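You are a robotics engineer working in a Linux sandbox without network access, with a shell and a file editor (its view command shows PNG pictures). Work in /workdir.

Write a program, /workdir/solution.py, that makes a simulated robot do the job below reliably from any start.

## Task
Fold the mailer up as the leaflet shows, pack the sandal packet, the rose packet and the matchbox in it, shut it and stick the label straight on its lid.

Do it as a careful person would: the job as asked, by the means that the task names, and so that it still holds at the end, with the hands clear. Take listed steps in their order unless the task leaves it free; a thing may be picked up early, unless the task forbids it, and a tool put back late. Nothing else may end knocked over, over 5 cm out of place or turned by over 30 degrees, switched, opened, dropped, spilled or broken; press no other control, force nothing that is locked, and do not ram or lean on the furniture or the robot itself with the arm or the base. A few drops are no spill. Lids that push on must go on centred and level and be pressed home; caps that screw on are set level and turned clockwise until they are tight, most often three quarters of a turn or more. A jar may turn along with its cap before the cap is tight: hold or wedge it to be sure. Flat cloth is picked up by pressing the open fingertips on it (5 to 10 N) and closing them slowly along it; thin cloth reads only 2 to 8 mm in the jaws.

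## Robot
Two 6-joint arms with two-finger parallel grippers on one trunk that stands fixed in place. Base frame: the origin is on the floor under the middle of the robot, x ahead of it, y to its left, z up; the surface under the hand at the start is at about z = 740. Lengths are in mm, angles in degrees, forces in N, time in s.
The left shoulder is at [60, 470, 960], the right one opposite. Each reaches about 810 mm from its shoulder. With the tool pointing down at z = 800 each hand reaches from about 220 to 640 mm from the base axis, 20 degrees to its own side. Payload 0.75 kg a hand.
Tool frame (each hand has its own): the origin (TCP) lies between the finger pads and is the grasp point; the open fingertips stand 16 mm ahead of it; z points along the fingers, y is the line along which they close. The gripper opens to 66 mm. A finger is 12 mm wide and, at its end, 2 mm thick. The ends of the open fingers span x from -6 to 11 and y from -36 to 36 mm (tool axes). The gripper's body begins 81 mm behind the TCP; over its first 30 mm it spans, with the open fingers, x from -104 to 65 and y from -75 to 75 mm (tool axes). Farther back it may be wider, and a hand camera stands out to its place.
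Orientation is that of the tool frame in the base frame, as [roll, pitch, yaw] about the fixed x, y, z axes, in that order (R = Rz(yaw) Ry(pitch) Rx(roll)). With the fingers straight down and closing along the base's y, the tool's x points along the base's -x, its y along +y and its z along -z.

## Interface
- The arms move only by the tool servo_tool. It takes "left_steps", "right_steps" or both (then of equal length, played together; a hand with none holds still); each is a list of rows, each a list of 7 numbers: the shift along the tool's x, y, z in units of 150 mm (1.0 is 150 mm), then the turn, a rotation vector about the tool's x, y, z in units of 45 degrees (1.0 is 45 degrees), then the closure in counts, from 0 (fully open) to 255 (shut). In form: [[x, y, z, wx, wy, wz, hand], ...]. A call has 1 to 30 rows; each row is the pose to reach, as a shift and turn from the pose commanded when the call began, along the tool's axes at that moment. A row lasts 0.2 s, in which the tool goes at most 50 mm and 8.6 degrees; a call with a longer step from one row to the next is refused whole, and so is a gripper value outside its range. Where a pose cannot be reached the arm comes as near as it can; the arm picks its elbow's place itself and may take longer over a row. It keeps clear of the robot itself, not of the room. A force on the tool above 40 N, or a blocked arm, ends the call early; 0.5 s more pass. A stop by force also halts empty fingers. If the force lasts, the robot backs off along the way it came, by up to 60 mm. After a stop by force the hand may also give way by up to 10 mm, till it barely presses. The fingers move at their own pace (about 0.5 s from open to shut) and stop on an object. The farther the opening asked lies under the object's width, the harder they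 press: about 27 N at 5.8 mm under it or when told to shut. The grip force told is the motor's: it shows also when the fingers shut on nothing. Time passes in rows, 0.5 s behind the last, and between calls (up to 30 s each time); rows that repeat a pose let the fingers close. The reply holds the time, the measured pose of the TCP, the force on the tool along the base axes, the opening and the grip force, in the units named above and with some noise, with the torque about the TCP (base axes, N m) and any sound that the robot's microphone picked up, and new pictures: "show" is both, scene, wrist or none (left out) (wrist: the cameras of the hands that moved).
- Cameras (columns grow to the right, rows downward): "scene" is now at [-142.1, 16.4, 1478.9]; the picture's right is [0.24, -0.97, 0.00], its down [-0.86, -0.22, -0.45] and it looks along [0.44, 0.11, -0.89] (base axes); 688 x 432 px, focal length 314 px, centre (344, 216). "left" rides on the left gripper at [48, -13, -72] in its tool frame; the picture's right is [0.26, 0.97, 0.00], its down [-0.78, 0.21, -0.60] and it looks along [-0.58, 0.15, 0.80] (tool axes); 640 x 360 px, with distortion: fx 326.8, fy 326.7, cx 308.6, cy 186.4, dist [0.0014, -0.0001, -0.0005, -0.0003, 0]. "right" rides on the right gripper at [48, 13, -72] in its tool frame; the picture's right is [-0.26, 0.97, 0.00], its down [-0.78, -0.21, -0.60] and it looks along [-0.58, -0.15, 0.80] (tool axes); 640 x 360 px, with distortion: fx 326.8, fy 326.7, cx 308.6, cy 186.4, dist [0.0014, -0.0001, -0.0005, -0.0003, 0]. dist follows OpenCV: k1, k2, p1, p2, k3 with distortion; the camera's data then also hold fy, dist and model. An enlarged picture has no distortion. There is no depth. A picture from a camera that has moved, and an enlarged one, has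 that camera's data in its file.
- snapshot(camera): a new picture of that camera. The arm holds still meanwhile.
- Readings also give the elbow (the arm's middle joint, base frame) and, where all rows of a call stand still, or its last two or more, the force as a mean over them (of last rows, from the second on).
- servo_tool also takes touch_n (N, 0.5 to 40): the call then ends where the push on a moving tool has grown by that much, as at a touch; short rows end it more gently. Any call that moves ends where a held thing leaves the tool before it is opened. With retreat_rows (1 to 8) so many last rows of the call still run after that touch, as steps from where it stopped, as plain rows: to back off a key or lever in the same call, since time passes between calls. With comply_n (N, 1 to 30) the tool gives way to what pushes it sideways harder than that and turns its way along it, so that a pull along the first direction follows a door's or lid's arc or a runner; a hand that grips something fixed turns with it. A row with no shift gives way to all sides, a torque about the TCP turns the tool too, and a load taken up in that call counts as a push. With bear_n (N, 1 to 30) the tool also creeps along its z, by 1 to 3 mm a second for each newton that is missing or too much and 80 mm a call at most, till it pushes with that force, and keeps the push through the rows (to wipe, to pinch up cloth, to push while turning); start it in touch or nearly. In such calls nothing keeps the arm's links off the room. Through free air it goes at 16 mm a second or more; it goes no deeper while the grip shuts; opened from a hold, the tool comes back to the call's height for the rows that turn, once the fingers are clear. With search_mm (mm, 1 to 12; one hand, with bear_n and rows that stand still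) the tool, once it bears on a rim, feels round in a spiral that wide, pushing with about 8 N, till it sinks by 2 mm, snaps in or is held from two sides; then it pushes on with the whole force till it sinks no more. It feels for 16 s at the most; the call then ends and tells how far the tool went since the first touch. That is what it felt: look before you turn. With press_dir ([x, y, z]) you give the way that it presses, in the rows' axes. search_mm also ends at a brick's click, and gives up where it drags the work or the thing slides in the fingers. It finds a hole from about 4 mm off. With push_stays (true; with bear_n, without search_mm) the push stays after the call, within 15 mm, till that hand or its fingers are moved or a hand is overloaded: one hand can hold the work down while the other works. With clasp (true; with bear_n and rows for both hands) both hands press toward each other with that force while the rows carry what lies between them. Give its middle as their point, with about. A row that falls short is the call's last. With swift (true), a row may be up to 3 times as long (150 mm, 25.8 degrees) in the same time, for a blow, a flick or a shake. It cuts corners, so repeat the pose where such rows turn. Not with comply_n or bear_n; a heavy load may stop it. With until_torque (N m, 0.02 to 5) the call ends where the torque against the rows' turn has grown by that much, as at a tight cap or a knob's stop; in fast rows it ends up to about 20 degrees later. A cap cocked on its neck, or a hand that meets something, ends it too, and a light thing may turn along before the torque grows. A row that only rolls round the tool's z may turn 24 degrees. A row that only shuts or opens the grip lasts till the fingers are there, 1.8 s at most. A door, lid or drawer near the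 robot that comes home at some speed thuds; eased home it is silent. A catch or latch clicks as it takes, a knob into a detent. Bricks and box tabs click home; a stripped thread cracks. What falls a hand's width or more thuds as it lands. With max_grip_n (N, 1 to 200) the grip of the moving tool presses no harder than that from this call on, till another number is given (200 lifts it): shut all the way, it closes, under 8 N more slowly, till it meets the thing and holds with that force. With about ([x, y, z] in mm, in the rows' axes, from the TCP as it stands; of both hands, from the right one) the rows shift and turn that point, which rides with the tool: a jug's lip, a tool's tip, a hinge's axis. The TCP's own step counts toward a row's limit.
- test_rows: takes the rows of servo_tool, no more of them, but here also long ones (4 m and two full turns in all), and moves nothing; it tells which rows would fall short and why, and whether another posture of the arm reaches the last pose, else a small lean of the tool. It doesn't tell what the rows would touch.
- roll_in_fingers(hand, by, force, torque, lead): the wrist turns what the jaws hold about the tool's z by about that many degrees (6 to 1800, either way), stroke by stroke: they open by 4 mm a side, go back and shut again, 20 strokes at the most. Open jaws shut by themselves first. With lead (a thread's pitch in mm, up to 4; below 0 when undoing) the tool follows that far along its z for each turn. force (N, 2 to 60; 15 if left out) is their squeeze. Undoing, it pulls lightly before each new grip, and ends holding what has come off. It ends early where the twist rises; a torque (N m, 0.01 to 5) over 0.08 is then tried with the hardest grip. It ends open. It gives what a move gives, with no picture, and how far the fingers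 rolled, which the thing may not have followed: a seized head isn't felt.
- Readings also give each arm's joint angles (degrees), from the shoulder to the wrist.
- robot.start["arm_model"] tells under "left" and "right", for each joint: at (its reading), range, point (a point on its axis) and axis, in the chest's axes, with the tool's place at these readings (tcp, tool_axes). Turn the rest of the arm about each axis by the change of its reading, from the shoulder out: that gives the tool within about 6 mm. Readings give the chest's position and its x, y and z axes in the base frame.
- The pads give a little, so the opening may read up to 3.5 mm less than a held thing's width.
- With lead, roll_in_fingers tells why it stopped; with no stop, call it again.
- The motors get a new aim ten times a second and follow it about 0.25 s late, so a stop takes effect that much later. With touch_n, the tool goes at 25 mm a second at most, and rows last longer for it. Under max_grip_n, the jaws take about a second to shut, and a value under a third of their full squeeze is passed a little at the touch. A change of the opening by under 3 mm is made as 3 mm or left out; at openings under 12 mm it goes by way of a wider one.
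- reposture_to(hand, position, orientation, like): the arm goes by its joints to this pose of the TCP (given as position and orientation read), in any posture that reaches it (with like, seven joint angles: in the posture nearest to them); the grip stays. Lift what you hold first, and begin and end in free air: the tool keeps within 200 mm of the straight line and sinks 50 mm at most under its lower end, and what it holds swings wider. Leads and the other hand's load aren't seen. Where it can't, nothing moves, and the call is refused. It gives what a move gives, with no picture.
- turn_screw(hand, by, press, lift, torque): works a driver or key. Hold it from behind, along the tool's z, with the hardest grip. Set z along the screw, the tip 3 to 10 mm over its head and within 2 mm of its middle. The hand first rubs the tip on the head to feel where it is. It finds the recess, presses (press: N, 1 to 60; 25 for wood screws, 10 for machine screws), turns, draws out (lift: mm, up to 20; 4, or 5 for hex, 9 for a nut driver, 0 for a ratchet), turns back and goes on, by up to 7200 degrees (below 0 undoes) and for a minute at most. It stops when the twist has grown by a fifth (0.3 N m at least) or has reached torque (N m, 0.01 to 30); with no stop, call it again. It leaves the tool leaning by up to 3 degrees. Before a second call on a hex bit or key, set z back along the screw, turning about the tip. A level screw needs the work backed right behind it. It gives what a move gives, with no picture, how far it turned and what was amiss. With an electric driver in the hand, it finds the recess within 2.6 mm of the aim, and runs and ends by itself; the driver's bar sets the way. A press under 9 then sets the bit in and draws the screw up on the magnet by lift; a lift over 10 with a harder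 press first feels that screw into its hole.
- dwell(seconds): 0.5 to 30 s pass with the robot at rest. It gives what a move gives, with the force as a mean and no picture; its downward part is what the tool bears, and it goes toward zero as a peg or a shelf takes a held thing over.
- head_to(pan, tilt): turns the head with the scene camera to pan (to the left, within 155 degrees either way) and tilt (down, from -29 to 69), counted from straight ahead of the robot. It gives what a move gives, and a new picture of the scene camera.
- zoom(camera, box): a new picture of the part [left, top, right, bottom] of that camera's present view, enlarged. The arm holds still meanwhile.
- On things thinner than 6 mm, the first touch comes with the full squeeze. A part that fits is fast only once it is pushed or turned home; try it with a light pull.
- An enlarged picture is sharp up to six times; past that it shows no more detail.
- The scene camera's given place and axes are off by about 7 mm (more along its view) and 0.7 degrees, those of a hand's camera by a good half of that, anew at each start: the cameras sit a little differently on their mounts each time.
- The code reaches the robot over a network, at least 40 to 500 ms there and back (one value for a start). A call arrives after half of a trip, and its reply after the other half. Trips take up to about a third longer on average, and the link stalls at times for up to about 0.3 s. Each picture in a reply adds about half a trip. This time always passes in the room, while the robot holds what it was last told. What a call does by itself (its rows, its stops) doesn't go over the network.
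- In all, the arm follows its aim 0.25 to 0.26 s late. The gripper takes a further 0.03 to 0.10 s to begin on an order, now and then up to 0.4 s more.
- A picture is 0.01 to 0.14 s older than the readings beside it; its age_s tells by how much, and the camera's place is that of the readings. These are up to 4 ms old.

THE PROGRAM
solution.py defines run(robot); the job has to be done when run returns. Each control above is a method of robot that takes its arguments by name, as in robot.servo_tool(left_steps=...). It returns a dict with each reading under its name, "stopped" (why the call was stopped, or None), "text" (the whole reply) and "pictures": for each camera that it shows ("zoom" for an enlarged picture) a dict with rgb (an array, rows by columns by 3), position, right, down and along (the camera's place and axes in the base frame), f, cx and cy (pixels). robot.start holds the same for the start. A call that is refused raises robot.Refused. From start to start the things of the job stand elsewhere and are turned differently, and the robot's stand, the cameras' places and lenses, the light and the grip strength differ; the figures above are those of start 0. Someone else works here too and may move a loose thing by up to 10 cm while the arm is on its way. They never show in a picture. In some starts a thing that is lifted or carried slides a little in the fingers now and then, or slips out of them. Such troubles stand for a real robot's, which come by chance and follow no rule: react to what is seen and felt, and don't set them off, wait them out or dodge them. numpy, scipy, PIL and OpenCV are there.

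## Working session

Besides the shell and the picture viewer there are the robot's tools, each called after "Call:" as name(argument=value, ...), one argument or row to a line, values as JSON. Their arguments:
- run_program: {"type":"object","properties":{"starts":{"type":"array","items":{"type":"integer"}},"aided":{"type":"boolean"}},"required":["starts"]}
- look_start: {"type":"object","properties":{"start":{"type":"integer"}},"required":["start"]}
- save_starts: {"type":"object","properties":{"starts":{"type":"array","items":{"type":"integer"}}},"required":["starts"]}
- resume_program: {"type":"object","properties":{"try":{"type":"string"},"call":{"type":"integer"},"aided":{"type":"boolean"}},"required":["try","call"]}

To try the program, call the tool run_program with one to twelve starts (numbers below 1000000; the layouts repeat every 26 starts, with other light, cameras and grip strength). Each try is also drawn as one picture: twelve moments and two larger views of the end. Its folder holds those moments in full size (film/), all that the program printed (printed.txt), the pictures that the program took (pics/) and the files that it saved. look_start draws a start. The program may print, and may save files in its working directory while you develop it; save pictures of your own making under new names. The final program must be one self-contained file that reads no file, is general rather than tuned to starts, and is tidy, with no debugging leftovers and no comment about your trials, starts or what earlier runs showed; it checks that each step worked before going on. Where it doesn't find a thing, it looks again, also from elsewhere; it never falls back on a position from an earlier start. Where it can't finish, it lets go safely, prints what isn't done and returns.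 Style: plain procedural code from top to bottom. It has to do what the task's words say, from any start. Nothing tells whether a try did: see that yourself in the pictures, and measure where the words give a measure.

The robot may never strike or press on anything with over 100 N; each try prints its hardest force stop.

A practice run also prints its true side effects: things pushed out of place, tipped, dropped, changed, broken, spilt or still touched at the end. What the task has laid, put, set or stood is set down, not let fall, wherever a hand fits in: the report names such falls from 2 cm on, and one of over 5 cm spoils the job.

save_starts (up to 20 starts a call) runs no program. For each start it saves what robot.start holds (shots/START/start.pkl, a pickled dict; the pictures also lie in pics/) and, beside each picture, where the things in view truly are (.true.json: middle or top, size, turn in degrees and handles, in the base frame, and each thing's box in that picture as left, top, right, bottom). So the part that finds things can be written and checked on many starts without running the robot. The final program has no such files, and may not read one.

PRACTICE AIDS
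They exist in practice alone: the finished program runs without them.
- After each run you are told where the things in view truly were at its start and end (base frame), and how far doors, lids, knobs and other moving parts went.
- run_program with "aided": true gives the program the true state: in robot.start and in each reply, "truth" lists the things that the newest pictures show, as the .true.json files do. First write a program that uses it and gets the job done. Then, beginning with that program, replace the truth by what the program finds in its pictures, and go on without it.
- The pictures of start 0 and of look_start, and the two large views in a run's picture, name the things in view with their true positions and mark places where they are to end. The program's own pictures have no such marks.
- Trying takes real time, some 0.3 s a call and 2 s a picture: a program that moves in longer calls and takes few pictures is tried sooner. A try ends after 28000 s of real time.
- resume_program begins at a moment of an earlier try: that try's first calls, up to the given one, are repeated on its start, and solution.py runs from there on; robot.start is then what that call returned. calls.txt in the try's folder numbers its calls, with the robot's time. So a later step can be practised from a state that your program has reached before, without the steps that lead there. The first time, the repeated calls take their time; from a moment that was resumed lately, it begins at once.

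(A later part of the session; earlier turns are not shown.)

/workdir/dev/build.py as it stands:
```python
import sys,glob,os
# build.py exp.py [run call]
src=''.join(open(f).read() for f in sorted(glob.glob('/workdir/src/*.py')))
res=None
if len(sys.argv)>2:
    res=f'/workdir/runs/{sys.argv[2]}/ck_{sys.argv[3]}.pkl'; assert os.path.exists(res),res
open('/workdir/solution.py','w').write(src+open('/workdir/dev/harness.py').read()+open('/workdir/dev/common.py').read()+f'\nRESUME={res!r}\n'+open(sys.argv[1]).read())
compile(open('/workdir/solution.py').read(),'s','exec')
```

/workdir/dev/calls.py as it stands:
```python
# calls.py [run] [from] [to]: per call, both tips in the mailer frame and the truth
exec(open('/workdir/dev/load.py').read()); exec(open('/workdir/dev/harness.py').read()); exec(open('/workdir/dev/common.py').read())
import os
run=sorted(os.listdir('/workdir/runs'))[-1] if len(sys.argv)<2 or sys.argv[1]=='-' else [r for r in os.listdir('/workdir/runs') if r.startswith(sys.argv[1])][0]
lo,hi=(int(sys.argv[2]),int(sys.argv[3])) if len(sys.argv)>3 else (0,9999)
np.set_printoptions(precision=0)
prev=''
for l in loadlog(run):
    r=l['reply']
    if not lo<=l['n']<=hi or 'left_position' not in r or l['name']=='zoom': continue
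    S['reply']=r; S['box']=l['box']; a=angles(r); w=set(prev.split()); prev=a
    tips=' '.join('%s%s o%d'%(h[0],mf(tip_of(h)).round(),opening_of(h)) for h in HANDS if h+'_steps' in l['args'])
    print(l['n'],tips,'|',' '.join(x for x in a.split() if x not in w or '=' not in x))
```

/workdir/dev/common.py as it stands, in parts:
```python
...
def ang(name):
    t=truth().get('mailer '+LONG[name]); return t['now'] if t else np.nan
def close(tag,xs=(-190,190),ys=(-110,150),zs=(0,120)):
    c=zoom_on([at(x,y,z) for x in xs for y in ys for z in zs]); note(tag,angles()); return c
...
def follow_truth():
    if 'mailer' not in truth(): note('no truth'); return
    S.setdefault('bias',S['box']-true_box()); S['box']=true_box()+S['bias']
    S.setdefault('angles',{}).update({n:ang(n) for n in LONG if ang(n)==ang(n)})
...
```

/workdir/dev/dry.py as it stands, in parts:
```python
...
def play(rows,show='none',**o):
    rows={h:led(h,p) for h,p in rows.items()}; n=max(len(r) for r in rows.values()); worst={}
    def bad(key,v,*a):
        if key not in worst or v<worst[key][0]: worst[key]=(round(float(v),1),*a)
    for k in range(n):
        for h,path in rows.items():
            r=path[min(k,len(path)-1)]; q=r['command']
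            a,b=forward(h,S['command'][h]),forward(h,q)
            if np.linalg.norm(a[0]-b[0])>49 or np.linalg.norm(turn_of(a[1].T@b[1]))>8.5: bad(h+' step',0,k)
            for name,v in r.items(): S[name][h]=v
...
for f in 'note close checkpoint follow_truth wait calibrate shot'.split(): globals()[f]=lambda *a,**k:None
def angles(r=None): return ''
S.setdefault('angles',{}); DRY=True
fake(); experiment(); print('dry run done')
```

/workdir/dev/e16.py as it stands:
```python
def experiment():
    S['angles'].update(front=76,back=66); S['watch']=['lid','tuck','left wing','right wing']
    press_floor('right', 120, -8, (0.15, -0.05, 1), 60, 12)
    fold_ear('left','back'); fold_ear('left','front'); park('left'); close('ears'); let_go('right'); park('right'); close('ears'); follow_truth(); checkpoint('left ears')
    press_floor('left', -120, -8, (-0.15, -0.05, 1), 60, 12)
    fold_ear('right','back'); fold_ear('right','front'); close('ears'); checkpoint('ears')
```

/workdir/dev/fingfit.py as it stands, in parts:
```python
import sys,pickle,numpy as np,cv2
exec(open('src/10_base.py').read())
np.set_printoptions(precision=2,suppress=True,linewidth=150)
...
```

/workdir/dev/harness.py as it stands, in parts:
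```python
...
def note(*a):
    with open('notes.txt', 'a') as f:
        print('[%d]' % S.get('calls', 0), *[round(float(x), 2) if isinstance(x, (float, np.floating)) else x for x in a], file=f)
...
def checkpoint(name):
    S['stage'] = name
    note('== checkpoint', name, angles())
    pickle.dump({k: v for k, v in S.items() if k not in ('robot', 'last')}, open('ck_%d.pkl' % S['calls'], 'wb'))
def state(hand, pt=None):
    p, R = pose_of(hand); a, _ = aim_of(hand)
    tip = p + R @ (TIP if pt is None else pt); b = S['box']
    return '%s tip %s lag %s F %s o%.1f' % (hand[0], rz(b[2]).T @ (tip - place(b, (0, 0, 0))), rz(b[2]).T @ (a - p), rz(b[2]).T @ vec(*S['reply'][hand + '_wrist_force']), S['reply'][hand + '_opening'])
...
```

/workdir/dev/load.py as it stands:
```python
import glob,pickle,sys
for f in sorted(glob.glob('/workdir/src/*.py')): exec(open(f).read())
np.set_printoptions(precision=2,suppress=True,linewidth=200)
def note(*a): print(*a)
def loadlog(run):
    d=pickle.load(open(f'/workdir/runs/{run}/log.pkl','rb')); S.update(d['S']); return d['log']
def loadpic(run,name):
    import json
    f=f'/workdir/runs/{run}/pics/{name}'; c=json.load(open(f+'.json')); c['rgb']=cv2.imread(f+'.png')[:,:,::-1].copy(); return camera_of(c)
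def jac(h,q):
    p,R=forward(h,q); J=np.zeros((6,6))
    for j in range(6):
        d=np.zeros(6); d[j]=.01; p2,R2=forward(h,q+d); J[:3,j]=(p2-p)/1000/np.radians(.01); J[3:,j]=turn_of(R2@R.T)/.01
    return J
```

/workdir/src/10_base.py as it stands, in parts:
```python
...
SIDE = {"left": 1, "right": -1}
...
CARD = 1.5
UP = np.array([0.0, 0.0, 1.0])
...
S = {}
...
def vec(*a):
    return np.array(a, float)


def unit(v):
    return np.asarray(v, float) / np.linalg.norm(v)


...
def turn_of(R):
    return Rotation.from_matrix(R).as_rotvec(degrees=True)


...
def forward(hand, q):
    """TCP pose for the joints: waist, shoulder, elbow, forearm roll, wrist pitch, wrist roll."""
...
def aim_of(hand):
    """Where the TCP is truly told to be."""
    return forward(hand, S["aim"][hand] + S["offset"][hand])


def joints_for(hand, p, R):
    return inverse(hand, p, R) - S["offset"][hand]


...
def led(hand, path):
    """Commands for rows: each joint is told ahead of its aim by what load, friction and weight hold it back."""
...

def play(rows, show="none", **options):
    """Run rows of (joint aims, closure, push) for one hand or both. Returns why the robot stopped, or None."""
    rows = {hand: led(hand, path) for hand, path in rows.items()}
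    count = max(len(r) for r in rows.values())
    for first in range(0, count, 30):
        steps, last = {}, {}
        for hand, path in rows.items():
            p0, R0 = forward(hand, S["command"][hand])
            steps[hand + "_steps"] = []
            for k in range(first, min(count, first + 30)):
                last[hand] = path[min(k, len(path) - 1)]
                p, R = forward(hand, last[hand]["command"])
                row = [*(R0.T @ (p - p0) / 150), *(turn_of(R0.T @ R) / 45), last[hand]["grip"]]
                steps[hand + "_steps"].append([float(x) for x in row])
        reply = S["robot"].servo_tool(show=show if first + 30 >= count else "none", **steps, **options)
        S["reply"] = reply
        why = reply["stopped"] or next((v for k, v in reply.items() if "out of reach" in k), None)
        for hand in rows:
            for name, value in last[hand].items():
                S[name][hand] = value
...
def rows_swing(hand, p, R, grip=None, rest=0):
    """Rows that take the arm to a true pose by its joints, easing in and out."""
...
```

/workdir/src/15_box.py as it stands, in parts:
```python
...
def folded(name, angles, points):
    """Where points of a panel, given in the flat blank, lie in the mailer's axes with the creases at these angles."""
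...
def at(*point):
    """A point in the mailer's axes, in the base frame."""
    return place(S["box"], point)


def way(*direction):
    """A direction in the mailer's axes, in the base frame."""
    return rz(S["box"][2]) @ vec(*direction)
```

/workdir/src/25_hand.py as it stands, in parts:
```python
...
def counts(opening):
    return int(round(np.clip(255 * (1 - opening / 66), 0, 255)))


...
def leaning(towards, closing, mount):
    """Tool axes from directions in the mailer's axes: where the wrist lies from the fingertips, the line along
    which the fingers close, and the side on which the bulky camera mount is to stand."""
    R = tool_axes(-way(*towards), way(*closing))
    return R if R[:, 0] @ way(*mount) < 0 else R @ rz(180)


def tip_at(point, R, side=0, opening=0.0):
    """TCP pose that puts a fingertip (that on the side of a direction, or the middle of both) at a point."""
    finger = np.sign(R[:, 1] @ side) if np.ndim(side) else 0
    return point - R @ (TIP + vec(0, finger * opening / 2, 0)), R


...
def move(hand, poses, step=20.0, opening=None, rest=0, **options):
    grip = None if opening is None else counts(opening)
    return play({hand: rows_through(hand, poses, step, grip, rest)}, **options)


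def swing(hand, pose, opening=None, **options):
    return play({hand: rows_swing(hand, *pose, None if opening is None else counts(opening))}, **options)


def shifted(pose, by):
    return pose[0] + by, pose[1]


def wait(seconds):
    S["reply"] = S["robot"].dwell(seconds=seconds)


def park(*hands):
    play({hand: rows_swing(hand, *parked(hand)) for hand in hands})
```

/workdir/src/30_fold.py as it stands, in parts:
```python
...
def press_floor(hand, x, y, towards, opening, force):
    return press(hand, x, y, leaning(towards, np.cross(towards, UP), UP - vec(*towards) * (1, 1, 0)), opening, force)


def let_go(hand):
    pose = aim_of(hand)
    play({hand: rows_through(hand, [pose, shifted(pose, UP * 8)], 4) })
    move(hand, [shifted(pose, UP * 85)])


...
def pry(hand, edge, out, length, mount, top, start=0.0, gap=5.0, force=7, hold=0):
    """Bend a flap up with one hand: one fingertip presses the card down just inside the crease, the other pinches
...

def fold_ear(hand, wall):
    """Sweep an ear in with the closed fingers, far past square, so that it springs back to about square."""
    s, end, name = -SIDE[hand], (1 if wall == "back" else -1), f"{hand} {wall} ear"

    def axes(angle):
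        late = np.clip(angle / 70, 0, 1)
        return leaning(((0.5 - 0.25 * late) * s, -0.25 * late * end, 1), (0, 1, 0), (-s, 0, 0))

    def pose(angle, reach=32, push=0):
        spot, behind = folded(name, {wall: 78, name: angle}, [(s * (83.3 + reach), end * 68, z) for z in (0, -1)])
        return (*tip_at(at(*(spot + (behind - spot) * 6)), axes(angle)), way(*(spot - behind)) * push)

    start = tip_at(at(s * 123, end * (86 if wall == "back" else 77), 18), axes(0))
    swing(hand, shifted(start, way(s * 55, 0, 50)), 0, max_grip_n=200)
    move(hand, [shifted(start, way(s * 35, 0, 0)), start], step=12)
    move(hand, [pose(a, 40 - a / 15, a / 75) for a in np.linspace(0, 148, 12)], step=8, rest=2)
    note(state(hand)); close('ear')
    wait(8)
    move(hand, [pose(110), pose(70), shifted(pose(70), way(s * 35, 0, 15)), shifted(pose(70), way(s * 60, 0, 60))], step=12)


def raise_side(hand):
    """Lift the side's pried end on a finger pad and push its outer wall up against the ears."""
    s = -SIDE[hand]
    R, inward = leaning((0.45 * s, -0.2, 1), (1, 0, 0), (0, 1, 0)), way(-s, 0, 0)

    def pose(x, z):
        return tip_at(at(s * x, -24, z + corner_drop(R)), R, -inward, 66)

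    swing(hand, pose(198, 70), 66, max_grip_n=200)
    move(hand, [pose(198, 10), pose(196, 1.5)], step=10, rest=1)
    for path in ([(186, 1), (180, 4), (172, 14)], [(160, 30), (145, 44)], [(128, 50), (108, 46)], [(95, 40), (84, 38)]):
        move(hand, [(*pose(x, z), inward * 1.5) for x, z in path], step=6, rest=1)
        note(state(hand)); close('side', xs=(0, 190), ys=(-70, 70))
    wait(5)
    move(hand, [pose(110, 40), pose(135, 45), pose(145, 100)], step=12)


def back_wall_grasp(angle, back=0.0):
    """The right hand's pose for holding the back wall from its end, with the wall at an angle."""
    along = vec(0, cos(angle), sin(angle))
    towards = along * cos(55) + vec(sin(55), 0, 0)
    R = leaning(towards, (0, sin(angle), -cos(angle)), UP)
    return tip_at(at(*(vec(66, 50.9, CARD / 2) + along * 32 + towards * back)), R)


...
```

```bash
cd /workdir && python3 - <<'E'
s=open('src/30_fold.py').read()
a=s.index('def fold_ear(hand, wall):'); b=s.index('def raise_side(hand):')
s=s[:a]+'''def fold_ear(hand, wall):
    """Sweep an ear in with a fingertip, far past square, so that it springs back to about square."""
    s = -SIDE[hand]
    end, opening, lean, last = (1, 50, 0, 40) if wall == "back" else (-1, 0, 0.12, 36)
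    R = leaning((0.5 * s, lean, 1), (0, 1, 0), (-s, 0, 0))

    def pose(x, y, z=17):
        return tip_at(at(s * x, end * y, z), R, way(0, end, 0), opening)

    arc = [(121, 56), (114, 41), (103, 31), (89, 28), (77, 29), (68, last - 6), (63, last)]
    swing(hand, pose(180, 78, 70), opening, max_grip_n=200)
    move(hand, [pose(155, 78), pose(123, 78)], step=12)
    move(hand, [pose(*p) for p in arc], step=8, rest=2)
    note(state(hand)); close('ear')
    wait(8)
    move(hand, [pose(*p) for p in arc[-2:1:-1]] + [pose(130, 28, 30), pose(160, 28, 85)], step=12)


'''+s[b:]
open('src/30_fold.py','w').write(s)
E
python3 dev/build.py dev/e16.py 024_start13 87 && python3 dev/dry.py | tail -15
```

```text
fold_ear:775<experiment:5 left feeder -14.0 cam
fold_ear:776<experiment:5 left feeder -14.0 cam
fold_ear:779<experiment:5 left feeder -9.8 cam
fold_ear:775<experiment:5 left feeder2 -6.0 cam
dry run done
```

Call:
resume_program(
  try="024_start13",
  call=87,
  aided=true,
)

```text
start 13: the program ran to its end; ended at 363 s after 37 calls; force stops 0; side effects: order left side is still touched; order left roll is still touched; picture: runs/038_start13/film.png
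truly, at the start (base frame, mm): mailer middle [345.0, -61.0, 741.0], turned -97.0 degrees; sandal packet middle [479.0, -261.0, 751.0], turned 126.0 degrees; mailer inside top [349.0, -62.0, 742.0], turned -97.0 degrees; rose packet middle [578.0, -277.0, 751.0], turned -85.0 degrees; matchbox middle [311.0, -288.0, 748.0], turned -100.0 degrees; label middle [575.0, 231.0, 815.0], turned -82.0 degrees; mailer right inner wall middle [326.0, -222.0, 741.0], turned to 0.0 degrees (shut 90.0, open 0.0); mailer right wall top middle [329.0, -197.0, 741.0], turned to -0.0 degrees (shut 90.0, open 0.0); mailer right outer wall middle [332.0, -170.0, 741.0], turned to -0.0 degrees (shut 90.0, open 0.0); mailer right back ear middle [405.0, -174.0, 741.0], turned to 0.0 degrees (shut 90.0, open 0.0); green pot middle [330.0, -360.0, 762.0], turned -90.0 degrees; mailer right front ear middle [260.0, -157.0, 741.0], turned to -0.0 degrees (shut 90.0, open 0.0); mailer right lid wing middle [483.0, -173.0, 741.0], turned to 0.0 degrees (shut 90.0, open 0.0); mailer back wall middle [419.0, -70.0, 741.0], turned to -0.0 degrees (shut 90.0, open 0.0); mailer front wall middle [271.0, -52.0, 741.0], turned to 0.0 degrees (shut 90.0, open 0.0); mailer left front ear middle [284.0, 52.0, 741.0], turned to -0.0 degrees (shut 90.0, open 0.0)
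truly, at the end (base frame, mm): mailer middle [349.0, -26.0, 741.0], turned -96.0 degrees; sandal packet middle [479.0, -261.0, 751.0], turned 126.0 degrees; mailer inside top [353.0, -26.0, 742.0], turned -96.0 degrees; rose packet middle [578.0, -277.0, 751.0], turned -85.0 degrees; matchbox middle [311.0, -288.0, 748.0], turned -100.0 degrees; label middle [575.0, 231.0, 815.0], turned -82.0 degrees; mailer left outer wall middle [360.0, 84.0, 741.0], turned to -0.0 degrees (shut 90.0, open 0.0); mailer left wall top middle [362.0, 110.0, 741.0], turned to 0.2 degrees (shut 90.0, open 0.0); mailer left front ear middle [320.0, 63.0, 769.0], turned to 85.0 degrees (shut 90.0, open 0.0); mailer left inner wall middle [365.0, 135.0, 741.0], turned to -0.0 degrees (shut 90.0, open 0.0); mailer left back ear middle [400.0, 54.0, 771.0], turned to 88.2 degrees (shut 90.0, open 0.0); mailer right inner wall middle [333.0, -187.0, 741.0], turned to 0.9 degrees (shut 90.0, open 0.0); mailer right wall top middle [336.0, -162.0, 741.0], turned to 0.1 degrees (shut 90.0, open 0.0); mailer right front ear middle [304.0, -107.0, 769.0], turned to 84.3 degrees (shut 90.0, open 0.0); mailer right outer wall middle [338.0, -135.0, 741.0], turned to -0.0 degrees (shut 90.0, open 0.0); mailer right back ear middle [384.0, -114.0, 771.0], turned to 87.4 degrees (shut 90.0, open 0.0)
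truly, parts that move: mailer right inner wall turns from 90 (shut) to 0 (open) degrees: 0 at the start, 0 to 1 on the way, 0.9 at the end; mailer right wall top turns from 90 (shut) to 0 (open) degrees: -0 at the start, -0 to 1.3 on the way, 0.1 at the end; mailer right outer wall turns from 90 (shut) to 0 (open) degrees: -0 at the start, -0 to 1 on the way, -0 at the end; mailer right back ear turns from 90 (shut) to 0 (open) degrees: 0 at the start, 0 to 147.8 on the way, 87.4 at the end; mailer right front ear turns from 90 (shut) to 0 (open) degrees: -0 at the start, -1.8 to 142.3 on the way, 84.3 at the end; mailer right lid wing turns from 90 (shut) to 0 (open) degrees: 0 at the start, 0 to 0.1 on the way, 0.1 at the end; mailer back wall turns from 90 (shut) to 0 (open) degrees: -0 at the start, -0 to 61.3 on the way, 60.2 at the end; mailer front wall turns from 90 (shut) to 0 (open) degrees: 0 at the start, 0 to 78.5 on the way, 72.6 at the end
```

```bash
cd /workdir && python3 dev/calls.py
```

```text
88 r[121.  -9.  88.] o60 | [349, -27, 741] y-96 t0 F=78 eLF=0 eRF=-1 eRB=0 oL=0 oR=1 tL=0 tR=1 iL=0 iR=1 wR=0
89 r[120. -10.  12.] o60 | [349, -27, 741] y-96 t0 B=59
90 r[121.  -9.   3.] o60 | [349, -27, 741] y-96 t0 F=76 eRF=-2 oR=0 tR=0
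91 l[-180.   53.   71.] o49 | [349, -27, 741] y-96 t0 eLB=0 iL=0 wL=0
92 l[-121.   51.   18.] o49 | [349, -27, 741] y-96 t0 eLF=0
93 l[-61.  15.  19.] o49 | [349, -27, 741] y-96 t0 F=76 B=61 eLB=148
95  | [349, -27, 741] y-96 t0 eLB=149
96 l[-160.    2.   85.] o49 | [349, -27, 741] y-96 t0 eLB=88 iL=0
97 l[-178.  -79.   72.] o0 | [349, -27, 741] y-96 t0 F=76 wR=0
98 l[-123.  -79.   20.] o0 | [349, -27, 741] y-96 t0 eLB=88 oL=0
99 l[-63. -36.  18.] o0 | [349, -27, 741] y-96 t0 F=72 eLF=143
101  | [349, -27, 741] y-96 t0 eLF=144
102 l[-159.  -29.   86.] o0 | [349, -26, 741] y-96 t0 eLF=85 iL=0
103 l[-426. -107.  284.] o0 | [349, -26, 741] y-96 t0 F=72 B=61 lid=0 wR=0
105 r[119.  -8.  11.] o60 | [349, -26, 741] y-96 t0
106 r[120.  -8.  86.] o60 | [349, -26, 741] y-96 t0 tuck=0
107 r[392. -34. 283.] o60 | [349, -26, 741] y-96 t0
109 l[-119.   -7.   88.] o60 | [349, -26, 741] y-96 t0 F=72 B=61 eLF=85 eLB=88 oL=0 tL=0 iL=0 lid=0 tuck=0 wL=0
110 l[-118.   -9.   13.] o60 | [349, -26, 741] y-96 t0
111 l[-119.   -9.    2.] o60 | [349, -26, 741] y-96 t0
112 r[180.  50.  68.] o49 | [349, -26, 741] y-96 t0 eRB=0 oR=0 tR=0 iR=1 wR=0
113 r[122.  52.  17.] o49 | [349, -26, 741] y-96 t0
114 r[64. 14. 17.] o49 | [349, -26, 741] y-96 t0 B=60 eRF=-2 eRB=146
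116  | [349, -26, 741] y-96 t0 eRB=148
117 r[161.   3.  86.] o49 | [349, -26, 741] y-96 t0 eRB=87 iR=1
118 r[179. -77.  72.] o0 | [349, -26, 741] y-96 t0 F=72 wL=0
119 r[123. -76.  18.] o0 | [349, -26, 741] y-96 t0 eRB=87 oR=0
120 r[ 64. -33.  17.] o0 | [349, -26, 741] y-96 t0 F=73 eRF=142
122  | [349, -26, 741] y-96 t0
123 r[161. -27.  85.] o0 | [349, -26, 741] y-96 t0 eRF=84 iR=1
```

```bash
cd /workdir; python3 - <<'E'
s=open('src/30_fold.py').read()
a=s.index('def back_wall_grasp(');
s=s[:a]+'''def stand_walls(hand):
    """Stand the front and back walls up with one hand: its fingertips bear on the top edges of the two ears of its
    side and draw them together."""
    s = -SIDE[hand]

    def contacts(share, front, back):
        angles = dict(S["angles"], front=front, back=back)
        return [folded(f"{hand} {wall} ear", angles, (s * (105.5 + 24.8 * t), end * (96 - 14 * t), CARD / 2))
                for wall, end, t in (("front", -1, share + 0.25), ("back", 1, share))]

    def row(front, back, push, lift=0.0, tilt=0.0):
        a, b = contacts(share, front, back)
        a[0] = b[0] = (a[0] + b[0]) / 2
        a[2] -= tilt
        R = leaning(np.cross((1, 0, 0), unit(b - a)) + (0.3 * s, 0, 0), b - a, (-s, 0, 0))
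        return joints_for(hand, *tip_at(at(*(a + b) / 2) + UP * lift, R)), counts(np.linalg.norm(b - a) - 1), -UP * push

    start = vec(S["angles"]["front"], S["angles"]["back"])
    share = next((t for t in np.arange(0.4, 0.6, 0.01) if np.linalg.norm(np.subtract(*contacts(t, *start))) < 66.5), 0.6)
    above = forward(hand, row(*start, 0, 10, 1.5)[0] + S["offset"][hand])
    play({hand: rows_swing(hand, *shifted(above, way(s * 30, 0, 40)), row(*start, 0)[1])}, max_grip_n=200)
    move(hand, [above], step=10, rest=2)
    play({hand: [row(*start, push, lift, 1.5) for push, lift in ((0, 6), (0, 3), (0, 0), (3, 0), (6, 0), (8, 0), (8, 0))]}, show='both')
    note(share, state(hand), angles())
    told = vec(85, 85)
    play({hand: [row(*(start + (told - start) * t), 8, 0, 1.5 * (1 - t)) for t in np.r_[np.linspace(0, 1, 12), 1, 1]]}, show='both')
    for _ in range(3):
        note(told, state(hand), angles())
        short = 87.5 - vec(ang('front'), ang('back'))
        if np.all(abs(short) < 2) or np.isnan(short).any():
            break
        told += short
        play({hand: [row(*told, 8)] * 4}, show='both')
    S["angles"].update(front=87, back=87)


def roll_side(hand):
    """Roll the side's inner wall over the ears with one finger while the other backs the outer wall; then pinch
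    both lightly and slide down them, which draws the tab into its slot."""
    s = -SIDE[hand]
    R, inward = leaning((0, -0.22, 1), (1, 0, 0), (0, -1, 0)), way(-s, 0, 0)

    def row(outer, fold):
        creases = {hand + " outer": outer, hand + " top": fold / 2, hand + " inner": fold / 2}
        tip, under = folded(hand + " inner", creases, [(s * 174, -3, 0), (s * 174, -3, 1)])
        opening = np.clip(88.5 - s * tip[0], 0, 44) if fold > 90 else 44
        return joints_for(hand, *tip_at(at(*tip), R, inward, opening)), counts(opening), way(*(under - tip)) * 1.5

    start = forward(hand, row(20, 20)[0] + S["offset"][hand])
    swing(hand, shifted(start, UP * 60), 44, max_grip_n=200)
    move(hand, [start], step=12)
    play({hand: [row(o, 20) for o in np.linspace(20, 72, 12)] + [row(o, f) for o, f in np.linspace((74, 25), (86, 60), 7)]}, show='both')
    note(state(hand), angles())
    play({hand: [row(86 + max(0, f - 120) / 15, f) for f in np.linspace(65, 168, 24)]}, show='both')
    note(state(hand), angles())
    pinch = tip_at(at(s * 83.3, -3, 16), R)
    move(hand, [pinch], opening=0, rest=8, max_grip_n=3, show='both')
    note(state(hand), angles())
    move(hand, [shifted(pinch, -UP * 9)], step=1, rest=2, show='both')
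    note(state(hand), angles())
    move(hand, [aim_of(hand)], opening=20, rest=3, max_grip_n=200)
    move(hand, [shifted(aim_of(hand), UP * 55)], step=10)


def click_side(hand):
    """Press the side's top strip down till its tab clicks home."""
    s = -SIDE[hand]
    pose = tip_at(at(s * 82.7, 0, 50), leaning((0.1 * s, -0.2, 1), (0, 1, 0), (s, 0, 0)) if 0 else leaning((0, -0.22, 1), (1, 0, 0), (0, -1, 0)))
    move(hand, [shifted(pose, UP * 10)], opening=0, rest=3)
    move(hand, [pose], step=4)
    for force in (8, 15, 22):
        move(hand, [(*pose, -UP * force)], step=4, rest=2, show='both')
        note(force, state(hand), angles())
        if "click" in S["reply"].get("heard", ""):
            return True
    return False
'''
open('src/30_fold.py','w').write(s)
E
cat > dev/e17.py <<'E'
def experiment():
    S['angles'].update({'front':72,'back':60,'left front ear':85,'left back ear':88}); S['watch']=['lid','tuck','left wing','right wing']
    let_go('left')
    press_floor('left', -28, -2, (-0.45, -0.05, 1), 40, 14)
    pry('right',(185,-22),(1,0,0),47,(0,-1,0),28,force=8,hold=3); checkpoint('side pried')
    raise_side('right'); park('right'); let_go('left'); close('up', zs=(0,200)); follow_truth(); checkpoint('side up')
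    stand_walls('left'); close('held', zs=(0, 200)); follow_truth(); checkpoint('held')
    roll_side('right'); checkpoint('rolled')
    note(click_side('right')); checkpoint('clicked')
E
python3 dev/build.py dev/e17.py 038_start13 124 && python3 dev/dry.py | tail -15
```

```text
raise_side:791<experiment:7 right pots -10.0 finger
raise_side:793<experiment:7 right pots -10.1 finger
roll_side:852<experiment:9 hands 7.9 d405 bar
dry run done
```

Call:
resume_program(
  try="038_start13",
  call=124,
  aided=true,
)

```text
start 13: the program ran to its end; ended at 437 s after 36 calls; force stops 0; side effects: order left back ear is still touched; order left front ear is still touched; picture: runs/039_start13/film.png
truly, at the start (base frame, mm): mailer middle [345.0, -61.0, 741.0], turned -97.0 degrees; sandal packet middle [479.0, -261.0, 751.0], turned 126.0 degrees; mailer inside top [349.0, -62.0, 742.0], turned -97.0 degrees; rose packet middle [578.0, -277.0, 751.0], turned -85.0 degrees; matchbox middle [311.0, -288.0, 748.0], turned -100.0 degrees; label middle [575.0, 231.0, 815.0], turned -82.0 degrees; mailer right inner wall middle [326.0, -222.0, 741.0], turned to 0.0 degrees (shut 90.0, open 0.0); mailer right wall top middle [329.0, -197.0, 741.0], turned to -0.0 degrees (shut 90.0, open 0.0); mailer right outer wall middle [332.0, -170.0, 741.0], turned to -0.0 degrees (shut 90.0, open 0.0); mailer right back ear middle [405.0, -174.0, 741.0], turned to 0.0 degrees (shut 90.0, open 0.0); green pot middle [330.0, -360.0, 762.0], turned -90.0 degrees; mailer right front ear middle [260.0, -157.0, 741.0], turned to -0.0 degrees (shut 90.0, open 0.0); mailer right lid wing middle [483.0, -173.0, 741.0], turned to 0.0 degrees (shut 90.0,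 open 0.0); mailer back wall middle [419.0, -70.0, 741.0], turned to -0.0 degrees (shut 90.0, open 0.0); mailer front wall middle [271.0, -52.0, 741.0], turned to 0.0 degrees (shut 90.0, open 0.0); mailer left front ear middle [284.0, 52.0, 741.0], turned to -0.0 degrees (shut 90.0, open 0.0)
truly, at the end (base frame, mm): mailer middle [346.0, -25.0, 742.0], turned -94.0 degrees; sandal packet middle [479.0, -261.0, 751.0], turned 126.0 degrees; mailer inside top [350.0, -26.0, 743.0], turned -94.0 degrees; rose packet middle [578.0, -277.0, 751.0], turned -85.0 degrees; matchbox middle [311.0, -288.0, 748.0], turned -100.0 degrees; label middle [575.0, 231.0, 815.0], turned -82.0 degrees; mailer left back ear middle [383.0, 56.0, 765.0], turned to 88.1 degrees (shut 90.0, open 0.0); mailer left front ear middle [320.0, 64.0, 766.0], turned to 81.4 degrees (shut 90.0, open 0.0); mailer left outer wall middle [355.0, 84.0, 741.0], turned to 0.5 degrees (shut 90.0, open 0.0); mailer left lid wing middle [411.0, 66.0, 841.0], turned to 0.3 degrees (shut 90.0, open 0.0); mailer left wall top middle [357.0, 110.0, 741.0], turned to 0.0 degrees (shut 90.0, open 0.0); mailer left inner wall middle [358.0, 136.0, 741.0], turned to -0.0 degrees (shut 90.0, open 0.0); mailer back wall middle [399.0, -29.0, 766.0], turned to 86.3 degrees (shut 90.0, open 0.0); mailer front wall middle [292.0, -21.0, 765.0], turned to 81.2 degrees (shut 90.0, open 0.0); mailer lid middle [404.0, -29.0, 839.0], turned to -0.0 degrees (shut 90.0, open 0.0); mailer tuck flap middle [408.0, -29.0, 910.0], turned to 0.2 degrees (shut 90.0, open 0.0)
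truly, parts that move: mailer right inner wall turns from 90 (shut) to 0 (open) degrees: 0 at the start, 0 to 28.9 on the way, 12.9 at the end; mailer right wall top turns from 90 (shut) to 0 (open) degrees: -0 at the start, -0 to 11.8 on the way, 1.3 at the end; mailer right outer wall turns from 90 (shut) to 0 (open) degrees: -0 at the start, -0.1 to 95 on the way, 52.6 at the end; mailer right back ear turns from 90 (shut) to 0 (open) degrees: 0 at the start, 0 to 147.8 on the way, 87.4 at the end; mailer right front ear turns from 90 (shut) to 0 (open) degrees: -0 at the start, -1.8 to 142.3 on the way, 84.3 at the end; mailer right lid wing turns from 90 (shut) to 0 (open) degrees: 0 at the start, 0 to 0.1 on the way, 0.1 at the end; mailer back wall turns from 90 (shut) to 0 (open) degrees: -0 at the start, -0 to 86.3 on the way, 86.3 at the end; mailer front wall turns from 90 (shut) to 0 (open) degrees: 0 at the start, 0 to 81.2 on the way, 81.2 at the end
y", line 831, in stand_walls
    play({hand: [row(*told, 8)] * 4}, show='both')
    ~~~~^^^^^^^^^^^^^^^^^^^^^^^^^^^^^^^^^^^^^^^^^^
  File "solution.py", line 190, in play
    reply = S["robot"].servo_tool(show=show if first + 30 >= count else "none", **steps, **options)
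  File "solution.py", line 896, in g
    try: r = f(**k)
             ~^^^^^
           ~~~~~~~~~~~~^^
Refused: row 1 steps farther than a row can; nothing moved
```

```bash
cd /workdir && python3 dev/calls.py; grep -E "!!|sound|FAIL|Error" runs/039*/notes.txt
```

```text
125 l[-117.   -8.   11.] o60 | [349, -26, 741] y-96 t0 eLF=85 eRF=84 eLB=88 oL=0 oR=0 tL=0 tR=0 iL=0 iR=1 wL=0
126 l[-117.   -9.   87.] o60 | [349, -26, 741] y-96 t0
127 l[-27.  -2.  90.] o40 | [349, -26, 741] y-96 t0 F=73 B=60 lid=0
128 l[-27.  -4.  13.] o40 | [349, -26, 741] y-96 t0 oL=0 tL=0
129 l[-27.  -4.   4.] o39 | [349, -26, 741] y-96 t0
130 r[163. -22.  72.] o55 | [349, -26, 741] y-96 t0
131 r[162. -22.  12.] o55 | [349, -26, 741] y-96 t0 eRB=87
132 r[163. -21.   1.] o55 | [349, -26, 741] y-96 t0 tR=1
133 r[160. -21.   1.] o49 | [349, -26, 741] y-96 t0
134 r[157. -21.  13.] o47 | [349, -26, 741] y-96 t0 eRF=100 tR=6 iR=28
135  | [349, -26, 741] y-96 t0 tR=5 iR=29
136 r[158. -20.  14.] o50 | [349, -26, 741] y-96 t0 eRF=102 tR=1 iR=11
137 r[161. -20.  17.] o54 | [349, -26, 741] y-96 t0 F=74 eRF=97
138 r[162. -22.  72.] o54 | [349, -26, 741] y-96 t0 eRF=84 tL=0
139 r[168. -26.  87.] o65 | [349, -25, 741] y-96 t0
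140 r[166. -24.  18.] o65 | [349, -25, 741] y-96 t0
141 r[141. -25.  31.] o65 | [349, -25, 741] y-96 t0 eRB=87 oR=7 tR=6 iR=20
143 r[115. -26.  61.] o65 | [349, -25, 741] y-96 t0 oR=27 tR=12 iR=26
145 r[ 77. -26.  61.] o65 | [349, -25, 741] y-96 t0 oR=67 tR=3 iR=13
147 r[ 54. -26.  53.] o65 | [349, -25, 741] y-96 t0 eRF=104 eRB=98 oR=94 tR=1
149  | [349, -25, 741] y-96 t0 eRF=107 eRB=99 oR=95
150 r[115. -26. 115.] o65 | [349, -25, 741] y-96 t0 eRF=84 oR=53 tL=0
151 r[393. -32. 286.] o65 | [349, -25, 741] y-96 t0 eRB=87 iL=0 lid=0
152 l[-28.  -4.   7.] o40 | [349, -26, 741] y-96 t0
153 l[-26.  -4.  87.] o40 | [349, -26, 741] y-96 t0 wL=0
155 l[-116.    7.   96.] o65 | [349, -26, 741] y-96 t0 iL=0 tuck=0
156 l[-85.   9.  58.] o65 | [349, -26, 741] y-96 t0
157 l[-86.   8.  47.] o64 | [346, -25, 741] y-94 t0 F=79 B=61 eLF=81 eLB=87
158 l[-83.   2.  42.] o36 | [346, -25, 741] y-94 t0 F=80 B=84 eLF=84 eLB=91
159 l[-86.   3.  39.] o29 | [346, -25, 742] y-94 t1 F=81 B=86 eLF=81 eLB=88
```

```bash
cd /workdir; python3 - <<'E'
s=open('src/10_base.py').read()
s=s.replace('''def play(rows, show="none", **options):
    """Run rows of (joint aims, closure, push) for one hand or both. Returns why the robot stopped, or None."""
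    rows = {hand: led(hand, path) for hand, path in rows.items()}
    count = max(len(r) for r in rows.values())
''','''def paced(rows):
    """The hands' rows at equal length, with rows put in wherever a step is longer than the robot takes."""
    out, before = {hand: [] for hand in rows}, {hand: S["command"][hand] for hand in rows}
    for k in range(max(len(path) for path in rows.values())):
        now = {hand: path[min(k, len(path) - 1)] for hand, path in rows.items()}
        ends = [(forward(hand, before[hand]), forward(hand, now[hand]["command"])) for hand in rows]
        parts = 1 + int(max(max(np.linalg.norm(b[0] - a[0]) / 46, np.linalg.norm(turn_of(a[1].T @ b[1])) / 8) for a, b in ends))
        for hand, row in now.items():
            out[hand] += [dict(row, command=q) for q in np.linspace(before[hand], row["command"], parts + 1)[1:]]
            before[hand] = row["command"]
    return out


def play(rows, show="none", **options):
    """Run rows of (joint aims, closure, push) for one hand or both. Returns why the robot stopped, or None."""
    rows = paced({hand: led(hand, path) for hand, path in rows.items()})
    count = max(len(r) for r in rows.values())
''')
s=s.replace('''            for k in range(first, min(count, first + 30)):
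                last[hand] = path[min(k, len(path) - 1)]
''','''            for last[hand] in path[first:first + 30]:
''')
open('src/10_base.py','w').write(s)
s=open('dev/dry.py').read()
s=s.replace("rows={h:led(h,p) for h,p in rows.items()};","rows=paced({h:led(h,p) for h,p in rows.items()});")
s=s.replace("def angles(r=None): return ''","def angles(r=None): return ''\ndef ang(n): return np.nan")
open('dev/dry.py','w').write(s)
s=open('src/30_fold.py').read()
a=s.index('    def row(front, back, push, lift=0.0, tilt=0.0):'); b=s.index('def roll_side(')
s=s[:a]+'''    def row(front, back, push, lift=0.0):
        a, b = contacts(share, front, back)
        a[0] = b[0] = (a[0] + b[0]) / 2
        R = leaning(np.cross((1, 0, 0), unit(b - a)) + (0.3 * s, 0, 0), b - a, (-s, 0, 0))
        force = way(0, -max(push - 4, 0) * 0.42, -push)
        return joints_for(hand, *tip_at(at(*(a + b) / 2) + UP * lift, R)), counts(np.linalg.norm(b - a) - 1), force

    start = vec(S["angles"]["front"], S["angles"]["back"])
    share = next((t for t in np.arange(0.4, 0.6, 0.01) if np.linalg.norm(np.subtract(*contacts(t, *start))) < 66.5), 0.6)
    above = forward(hand, row(*start, 0, 10)[0] + S["offset"][hand])
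    play({hand: rows_swing(hand, *shifted(above, way(s * 30, 0, 40)), row(*start, 0)[1])}, max_grip_n=200)
    move(hand, [above], step=10, rest=2)
    play({hand: [row(*start, push, lift) for push, lift in ((0, 6), (0, 3), (0, 0), (2, 0), (4, 0), (4, 0))]}, show='both')
    note(share, state(hand), angles())
    play({hand: [row(*start, push) for push in (7, 10, 12, 12)]}, show='both')
    note(share, state(hand), angles())
    told = vec(85, 85)
    for ts in (np.linspace(0, 0.5, 6), np.r_[np.linspace(0.5, 1, 6), 1, 1]):
        play({hand: [row(*(start + (told - start) * t), 12) for t in ts]}, show='both')
    for _ in range(3):
        note(told, state(hand), angles())
        short = 87.5 - vec(ang('front'), ang('back'))
        if np.all(abs(short) < 2) or np.isnan(short).any():
            break
        told += np.clip(short, -4, 4)
        play({hand: [row(*told, 12)] * 4}, show='both')
    S["angles"].update(front=87, back=87)


'''+s[b:]
open('src/30_fold.py','w').write(s)
E
cat > dev/e17.py <<'E'
def experiment():
    S['watch']=['lid','tuck','left wing','right wing']
    note(S['angles'])
    stand_walls('left'); close('held', zs=(0, 200)); follow_truth(); checkpoint('held')
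    roll_side('right'); checkpoint('rolled')
    note(click_side('right')); checkpoint('clicked')
E
ls runs/039*/ck*; python3 dev/build.py dev/e17.py 039_start13 154 && python3 dev/dry.py | tail -15
```

```text
runs/039_start13/ck_138.pkl
runs/039_start13/ck_154.pkl
roll_side:867<experiment:6 hands 8.1 d405 bar
dry run done
```

Call:
resume_program(
  try="039_start13",
  call=154,
  aided=true,
)

```text
start 13: the program ran to its end; ended at 475 s after 22 calls; force stops 0; side effects: order left front ear is still touched; order left back ear is still touched; order right side is still touched; order right inner is still touched; picture: runs/040_start13/film.png
truly, at the start (base frame, mm): mailer middle [345.0, -61.0, 741.0], turned -97.0 degrees; sandal packet middle [479.0, -261.0, 751.0], turned 126.0 degrees; mailer inside top [349.0, -62.0, 742.0], turned -97.0 degrees; rose packet middle [578.0, -277.0, 751.0], turned -85.0 degrees; matchbox middle [311.0, -288.0, 748.0], turned -100.0 degrees; label middle [575.0, 231.0, 815.0], turned -82.0 degrees; mailer right inner wall middle [326.0, -222.0, 741.0], turned to 0.0 degrees (shut 90.0, open 0.0); mailer right wall top middle [329.0, -197.0, 741.0], turned to -0.0 degrees (shut 90.0, open 0.0); mailer right outer wall middle [332.0, -170.0, 741.0], turned to -0.0 degrees (shut 90.0, open 0.0); mailer right back ear middle [405.0, -174.0, 741.0], turned to 0.0 degrees (shut 90.0, open 0.0); green pot middle [330.0, -360.0, 762.0], turned -90.0 degrees; mailer right front ear middle [260.0, -157.0, 741.0], turned to -0.0 degrees (shut 90.0, open 0.0); mailer right lid wing middle [483.0, -173.0, 741.0], turned to 0.0 degrees (shut 90.0, open 0.0); mailer back wall middle [419.0, -70.0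, 741.0], turned to -0.0 degrees (shut 90.0, open 0.0); mailer front wall middle [271.0, -52.0, 741.0], turned to 0.0 degrees (shut 90.0, open 0.0); mailer left front ear middle [284.0, 52.0, 741.0], turned to -0.0 degrees (shut 90.0, open 0.0)
truly, at the end (base frame, mm): mailer middle [344.0, -40.0, 741.0], turned -94.0 degrees; sandal packet middle [479.0, -261.0, 751.0], turned 126.0 degrees; mailer inside top [348.0, -40.0, 742.0], turned -94.0 degrees; rose packet middle [578.0, -277.0, 751.0], turned -85.0 degrees; matchbox middle [311.0, -288.0, 748.0], turned -100.0 degrees; label middle [575.0, 231.0, 815.0], turned -82.0 degrees; mailer right wall top middle [338.0, -124.0, 788.0], turned to 100.8 degrees (shut 90.0, open 0.0); mailer right inner wall middle [339.0, -114.0, 766.0], turned to 61.2 degrees (shut 90.0, open 0.0); mailer right outer wall middle [338.0, -126.0, 765.0], turned to 89.4 degrees (shut 90.0, open 0.0); mailer right front ear middle [310.0, -121.0, 763.0], turned to 89.4 degrees (shut 90.0, open 0.0); mailer left back ear middle [382.0, 51.0, 764.0], turned to 64.0 degrees (shut 90.0, open 0.0); mailer right back ear middle [368.0, -125.0, 764.0], turned to 89.4 degrees (shut 90.0, open 0.0); mailer left front ear middle [319.0, 56.0, 763.0], turned to 59.9 degrees (shut 90.0, open 0.0); mailer left outer wall middle [351.0, 70.0, 742.0], turned to 2.1 degrees (shut 90.0, open 0.0); mailer left wall top middle [353.0, 96.0, 743.0], turned to 0.0 degrees (shut 90.0, open 0.0); mailer left lid wing middle [403.0, 51.0, 841.0], turned to -0.8 degrees (shut 90.0, open 0.0)
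truly, parts that move: mailer right inner wall turns from 90 (shut) to 0 (open) degrees: 0 at the start, 0 to 63.1 on the way, 61.2 at the end; mailer right wall top turns from 90 (shut) to 0 (open) degrees: -0 at the start, -0 to 101.2 on the way, 100.8 at the end; mailer right outer wall turns from 90 (shut) to 0 (open) degrees: -0 at the start, -0.1 to 95 on the way, 89.4 at the end; mailer right back ear turns from 90 (shut) to 0 (open) degrees: 0 at the start, 0 to 99.3 on the way, 89.4 at the end; mailer right front ear turns from 90 (shut) to 0 (open) degrees: -0 at the start, -0 to 106.7 on the way, 89.4 at the end; mailer right lid wing turns from 90 (shut) to 0 (open) degrees: 0 at the start, 0 to 0.1 on the way, 0.1 at the end; mailer back wall turns from 90 (shut) to 0 (open) degrees: -0 at the start, -0 to 86.2 on the way, 86 at the end; mailer front wall turns from 90 (shut) to 0 (open) degrees: 0 at the start, 0 to 86.8 on the way, 86.8 at the end
```

```bash
cd /workdir && python3 dev/calls.py; grep -E "!!|sound|FAIL|Error|front" runs/040*/notes.txt
```

```text
155 l[-118.    7.   97.] o65 | [349, -26, 741] y-96 t0 F=74 B=60 eLF=85 eLB=88 oL=0 tL=0 iL=0 lid=0 tuck=0 wL=0
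156 l[-85.   9.  59.] o65 | [349, -26, 741] y-96 t0
157 l[-85.   7.  48.] o64 | [348, -25, 741] y-95 t0 F=76 eLF=83
158 l[-85.   6.  48.] o63 | [348, -25, 741] y-95 t0 F=75 B=62 eLF=82
159 l[-88.   3.  44.] o48 | [348, -26, 742] y-95 t1 F=81 B=76 eLF=79 eLB=82 oL=1 lid=-1
160 l[-86.   0.  41.] o36 | [348, -27, 741] y-94 t0 F=83 B=84 eLF=77 lid=0 wL=1
161 l[-88.   1.  39.] o30 | [348, -27, 743] y-94 t1 B=86 eLF=76 eLB=81 lid=-1 wL=0
162 l[-88.   1.  38.] o25 | [348, -27, 741] y-94 t0 F=87 eLB=80 lid=0
164 r[186.  -3. 101.] o43 | [348, -27, 741] y-94 t0 eLF=75 tR=1 iR=13
165 r[184.  -3.  43.] o43 | [348, -28, 741] y-94 t0 eRF=85 oR=51
166 r[81. -4. 73.] o43 | [348, -28, 741] y-93 t0 eRF=90 eLB=79 oR=90 tR=26 iR=31 wR=0
167 r[80. -1. 16.] o16 | [348, -29, 741] y-93 t0 eLF=73 eRF=89 eLB=78 eRB=89 oR=89 tR=100 iR=62
168 r[80. -1. 16.] o16 | [347, -29, 741] y-93 t0 oL=2 iR=63
169 r[80. -1. 12.] o17 | [347, -29, 741] y-93 t0 eLB=77
170 r[82. -2.  8.] o20 | [347, -32, 741] y-93 t0 eLF=70 eLB=73 oL=1 iR=62
171 r[87. -3. 60.] o19 | [344, -44, 756] y-94 t10 eLF=62 eRF=90 eLB=71 eRB=90 oL=10 oR=90 tR=91 iR=51 wL=1
172 r[90.  1. 59.] o10 | [347, -42, 756] y-93 t9 eRF=89 eRB=89 oL=9 tR=101 iR=61
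173 r[90.  5. 51.] o10 | [349, -40, 751] y-92 t7 eLF=64 oL=7 wL=-1
174 r[91.  2. 43.] o10 | [347, -39, 747] y-93 t4 eLF=63 eLB=70 oL=4 oR=89
175 r[93. -1. 37.] o10 | [345, -40, 744] y-93 t2 eLF=62 eLB=67
176 r[95. -3. 32.] o11 | [344, -40, 741] y-94 t0 eLF=60 eLB=64 oL=2
[154] {'right outer': 2.0, 'right top': 0.1, 'right inner': 0.9, 'front': 73.6, 'back': 60.2, 'left front ear': 85.0, 'left back ear': 88.1, 'left outer': 0.0, 'left top': 0.0, 'left inner': -0.0, 'right front ear': 84.3, 'right back ear': 87.4, 'lid': 0.3, 'left wing': 0.0, 'right wing': 0.1}
```

```bash
cd /workdir && python3 - <<'E'
s=open('src/30_fold.py').read()
s=s.replace("for f in np.linspace(65, 168, 24)]}, show='both')","for f in np.r_[np.linspace(65, 180, 27), 180, 180]]}, show='both')")
s=s.replace('''    move(hand, [aim_of(hand)], opening=20, rest=3, max_grip_n=200)
''','''    move(hand, [aim_of(hand)], opening=24, rest=3, max_grip_n=200, show='both')
    note(state(hand), angles())
''')
open('src/30_fold.py','w').write(s)
E
cat > dev/e17.py <<'E'
def second():
    let_go('right')
    park('left'); park('right'); close('one side',zs=(0,200)); follow_truth(); checkpoint('one side')
def experiment():
    S['watch']=['lid','tuck','left wing','right wing']
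    roll_side('right'); checkpoint('rolled')
    note(click_side('right')); checkpoint('clicked')
    p,R=aim_of('left')
    move('left',[(p,R),(p+UP*10,R)],step=3,rest=2); move('left',[(p+UP*80+way(-40,-25,0),R)])
    second()
E
python3 dev/build.py dev/e17.py 040_start13 163 && python3 dev/dry.py | tail -15
```

```text
roll_side:867<experiment:7 hands 6.2 d405 bar
experiment:10 left left wing -3.5 bar
dry run done
```

Call:
resume_program(
  try="040_start13",
  call=163,
  aided=true,
)

```text
start 13: the program ran to its end; ended at 495 s after 21 calls; force stops 0; side effects: none; picture: runs/041_start13/film.png
truly, at the start (base frame, mm): mailer middle [345.0, -61.0, 741.0], turned -97.0 degrees; sandal packet middle [479.0, -261.0, 751.0], turned 126.0 degrees; mailer inside top [349.0, -62.0, 742.0], turned -97.0 degrees; rose packet middle [578.0, -277.0, 751.0], turned -85.0 degrees; matchbox middle [311.0, -288.0, 748.0], turned -100.0 degrees; label middle [575.0, 231.0, 815.0], turned -82.0 degrees; mailer right inner wall middle [326.0, -222.0, 741.0], turned to 0.0 degrees (shut 90.0, open 0.0); mailer right wall top middle [329.0, -197.0, 741.0], turned to -0.0 degrees (shut 90.0, open 0.0); mailer right outer wall middle [332.0, -170.0, 741.0], turned to -0.0 degrees (shut 90.0, open 0.0); mailer right back ear middle [405.0, -174.0, 741.0], turned to 0.0 degrees (shut 90.0, open 0.0); green pot middle [330.0, -360.0, 762.0], turned -90.0 degrees; mailer right front ear middle [260.0, -157.0, 741.0], turned to -0.0 degrees (shut 90.0, open 0.0); mailer right lid wing middle [483.0, -173.0, 741.0], turned to 0.0 degrees (shut 90.0, open 0.0); mailer back wall middle [419.0, -70.0, 741.0], turned to -0.0 degrees (shut 90.0, open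 0.0); mailer front wall middle [271.0, -52.0, 741.0], turned to 0.0 degrees (shut 90.0, open 0.0); mailer left front ear middle [284.0, 52.0, 741.0], turned to -0.0 degrees (shut 90.0, open 0.0)
truly, at the end (base frame, mm): mailer middle [346.0, -33.0, 741.0], turned -88.0 degrees; sandal packet middle [479.0, -261.0, 751.0], turned 126.0 degrees; mailer inside top [350.0, -33.0, 742.0], turned -88.0 degrees; rose packet middle [578.0, -277.0, 751.0], turned -85.0 degrees; matchbox middle [311.0, -288.0, 748.0], turned -100.0 degrees; label middle [575.0, 231.0, 815.0], turned -82.0 degrees; purple pot middle [330.0, -436.0, 762.0], turned -90.0 degrees; green pot middle [330.0, -360.0, 762.0], turned -90.0 degrees; red pot middle [330.0, -512.0, 762.0], turned -90.0 degrees; yellow pot middle [330.0, -588.0, 762.0], turned -90.0 degrees; short divider middle [515.0, -431.0, 761.0], turned 0.0 degrees; short divider middle [515.0, -395.0, 761.0], turned 0.0 degrees; mailer right lid wing middle [399.0, -127.0, 841.0], turned to 0.1 degrees (shut 90.0, open 0.0); long divider middle [515.0, -359.0, 761.0], turned 0.0 degrees; mailer right wall top middle [348.0, -117.0, 789.0], turned to 97.2 degrees (shut 90.0, open 0.0); gift box middle [515.0, -590.0, 777.0], turned -90.0 degrees
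truly, parts that move: mailer right inner wall turns from 90 (shut) to 0 (open) degrees: 0 at the start, 0 to 98.6 on the way, 81.9 at the end; mailer right wall top turns from 90 (shut) to 0 (open) degrees: -0 at the start, -0 to 97.2 on the way, 97.2 at the end; mailer right outer wall turns from 90 (shut) to 0 (open) degrees: -0 at the start, -0 to 90.5 on the way, 89.5 at the end; mailer right back ear turns from 90 (shut) to 0 (open) degrees: 0 at the start, 0 to 90 on the way, 89.4 at the end; mailer right front ear turns from 90 (shut) to 0 (open) degrees: -0 at the start, -0 to 90.1 on the way, 89.5 at the end; mailer right lid wing turns from 90 (shut) to 0 (open) degrees: 0 at the start, 0 to 0.1 on the way, 0.1 at the end; mailer back wall turns from 90 (shut) to 0 (open) degrees: -0 at the start, -0 to 90.7 on the way, 90.6 at the end; mailer front wall turns from 90 (shut) to 0 (open) degrees: 0 at the start, 0 to 91.5 on the way, 91.5 at the end
```

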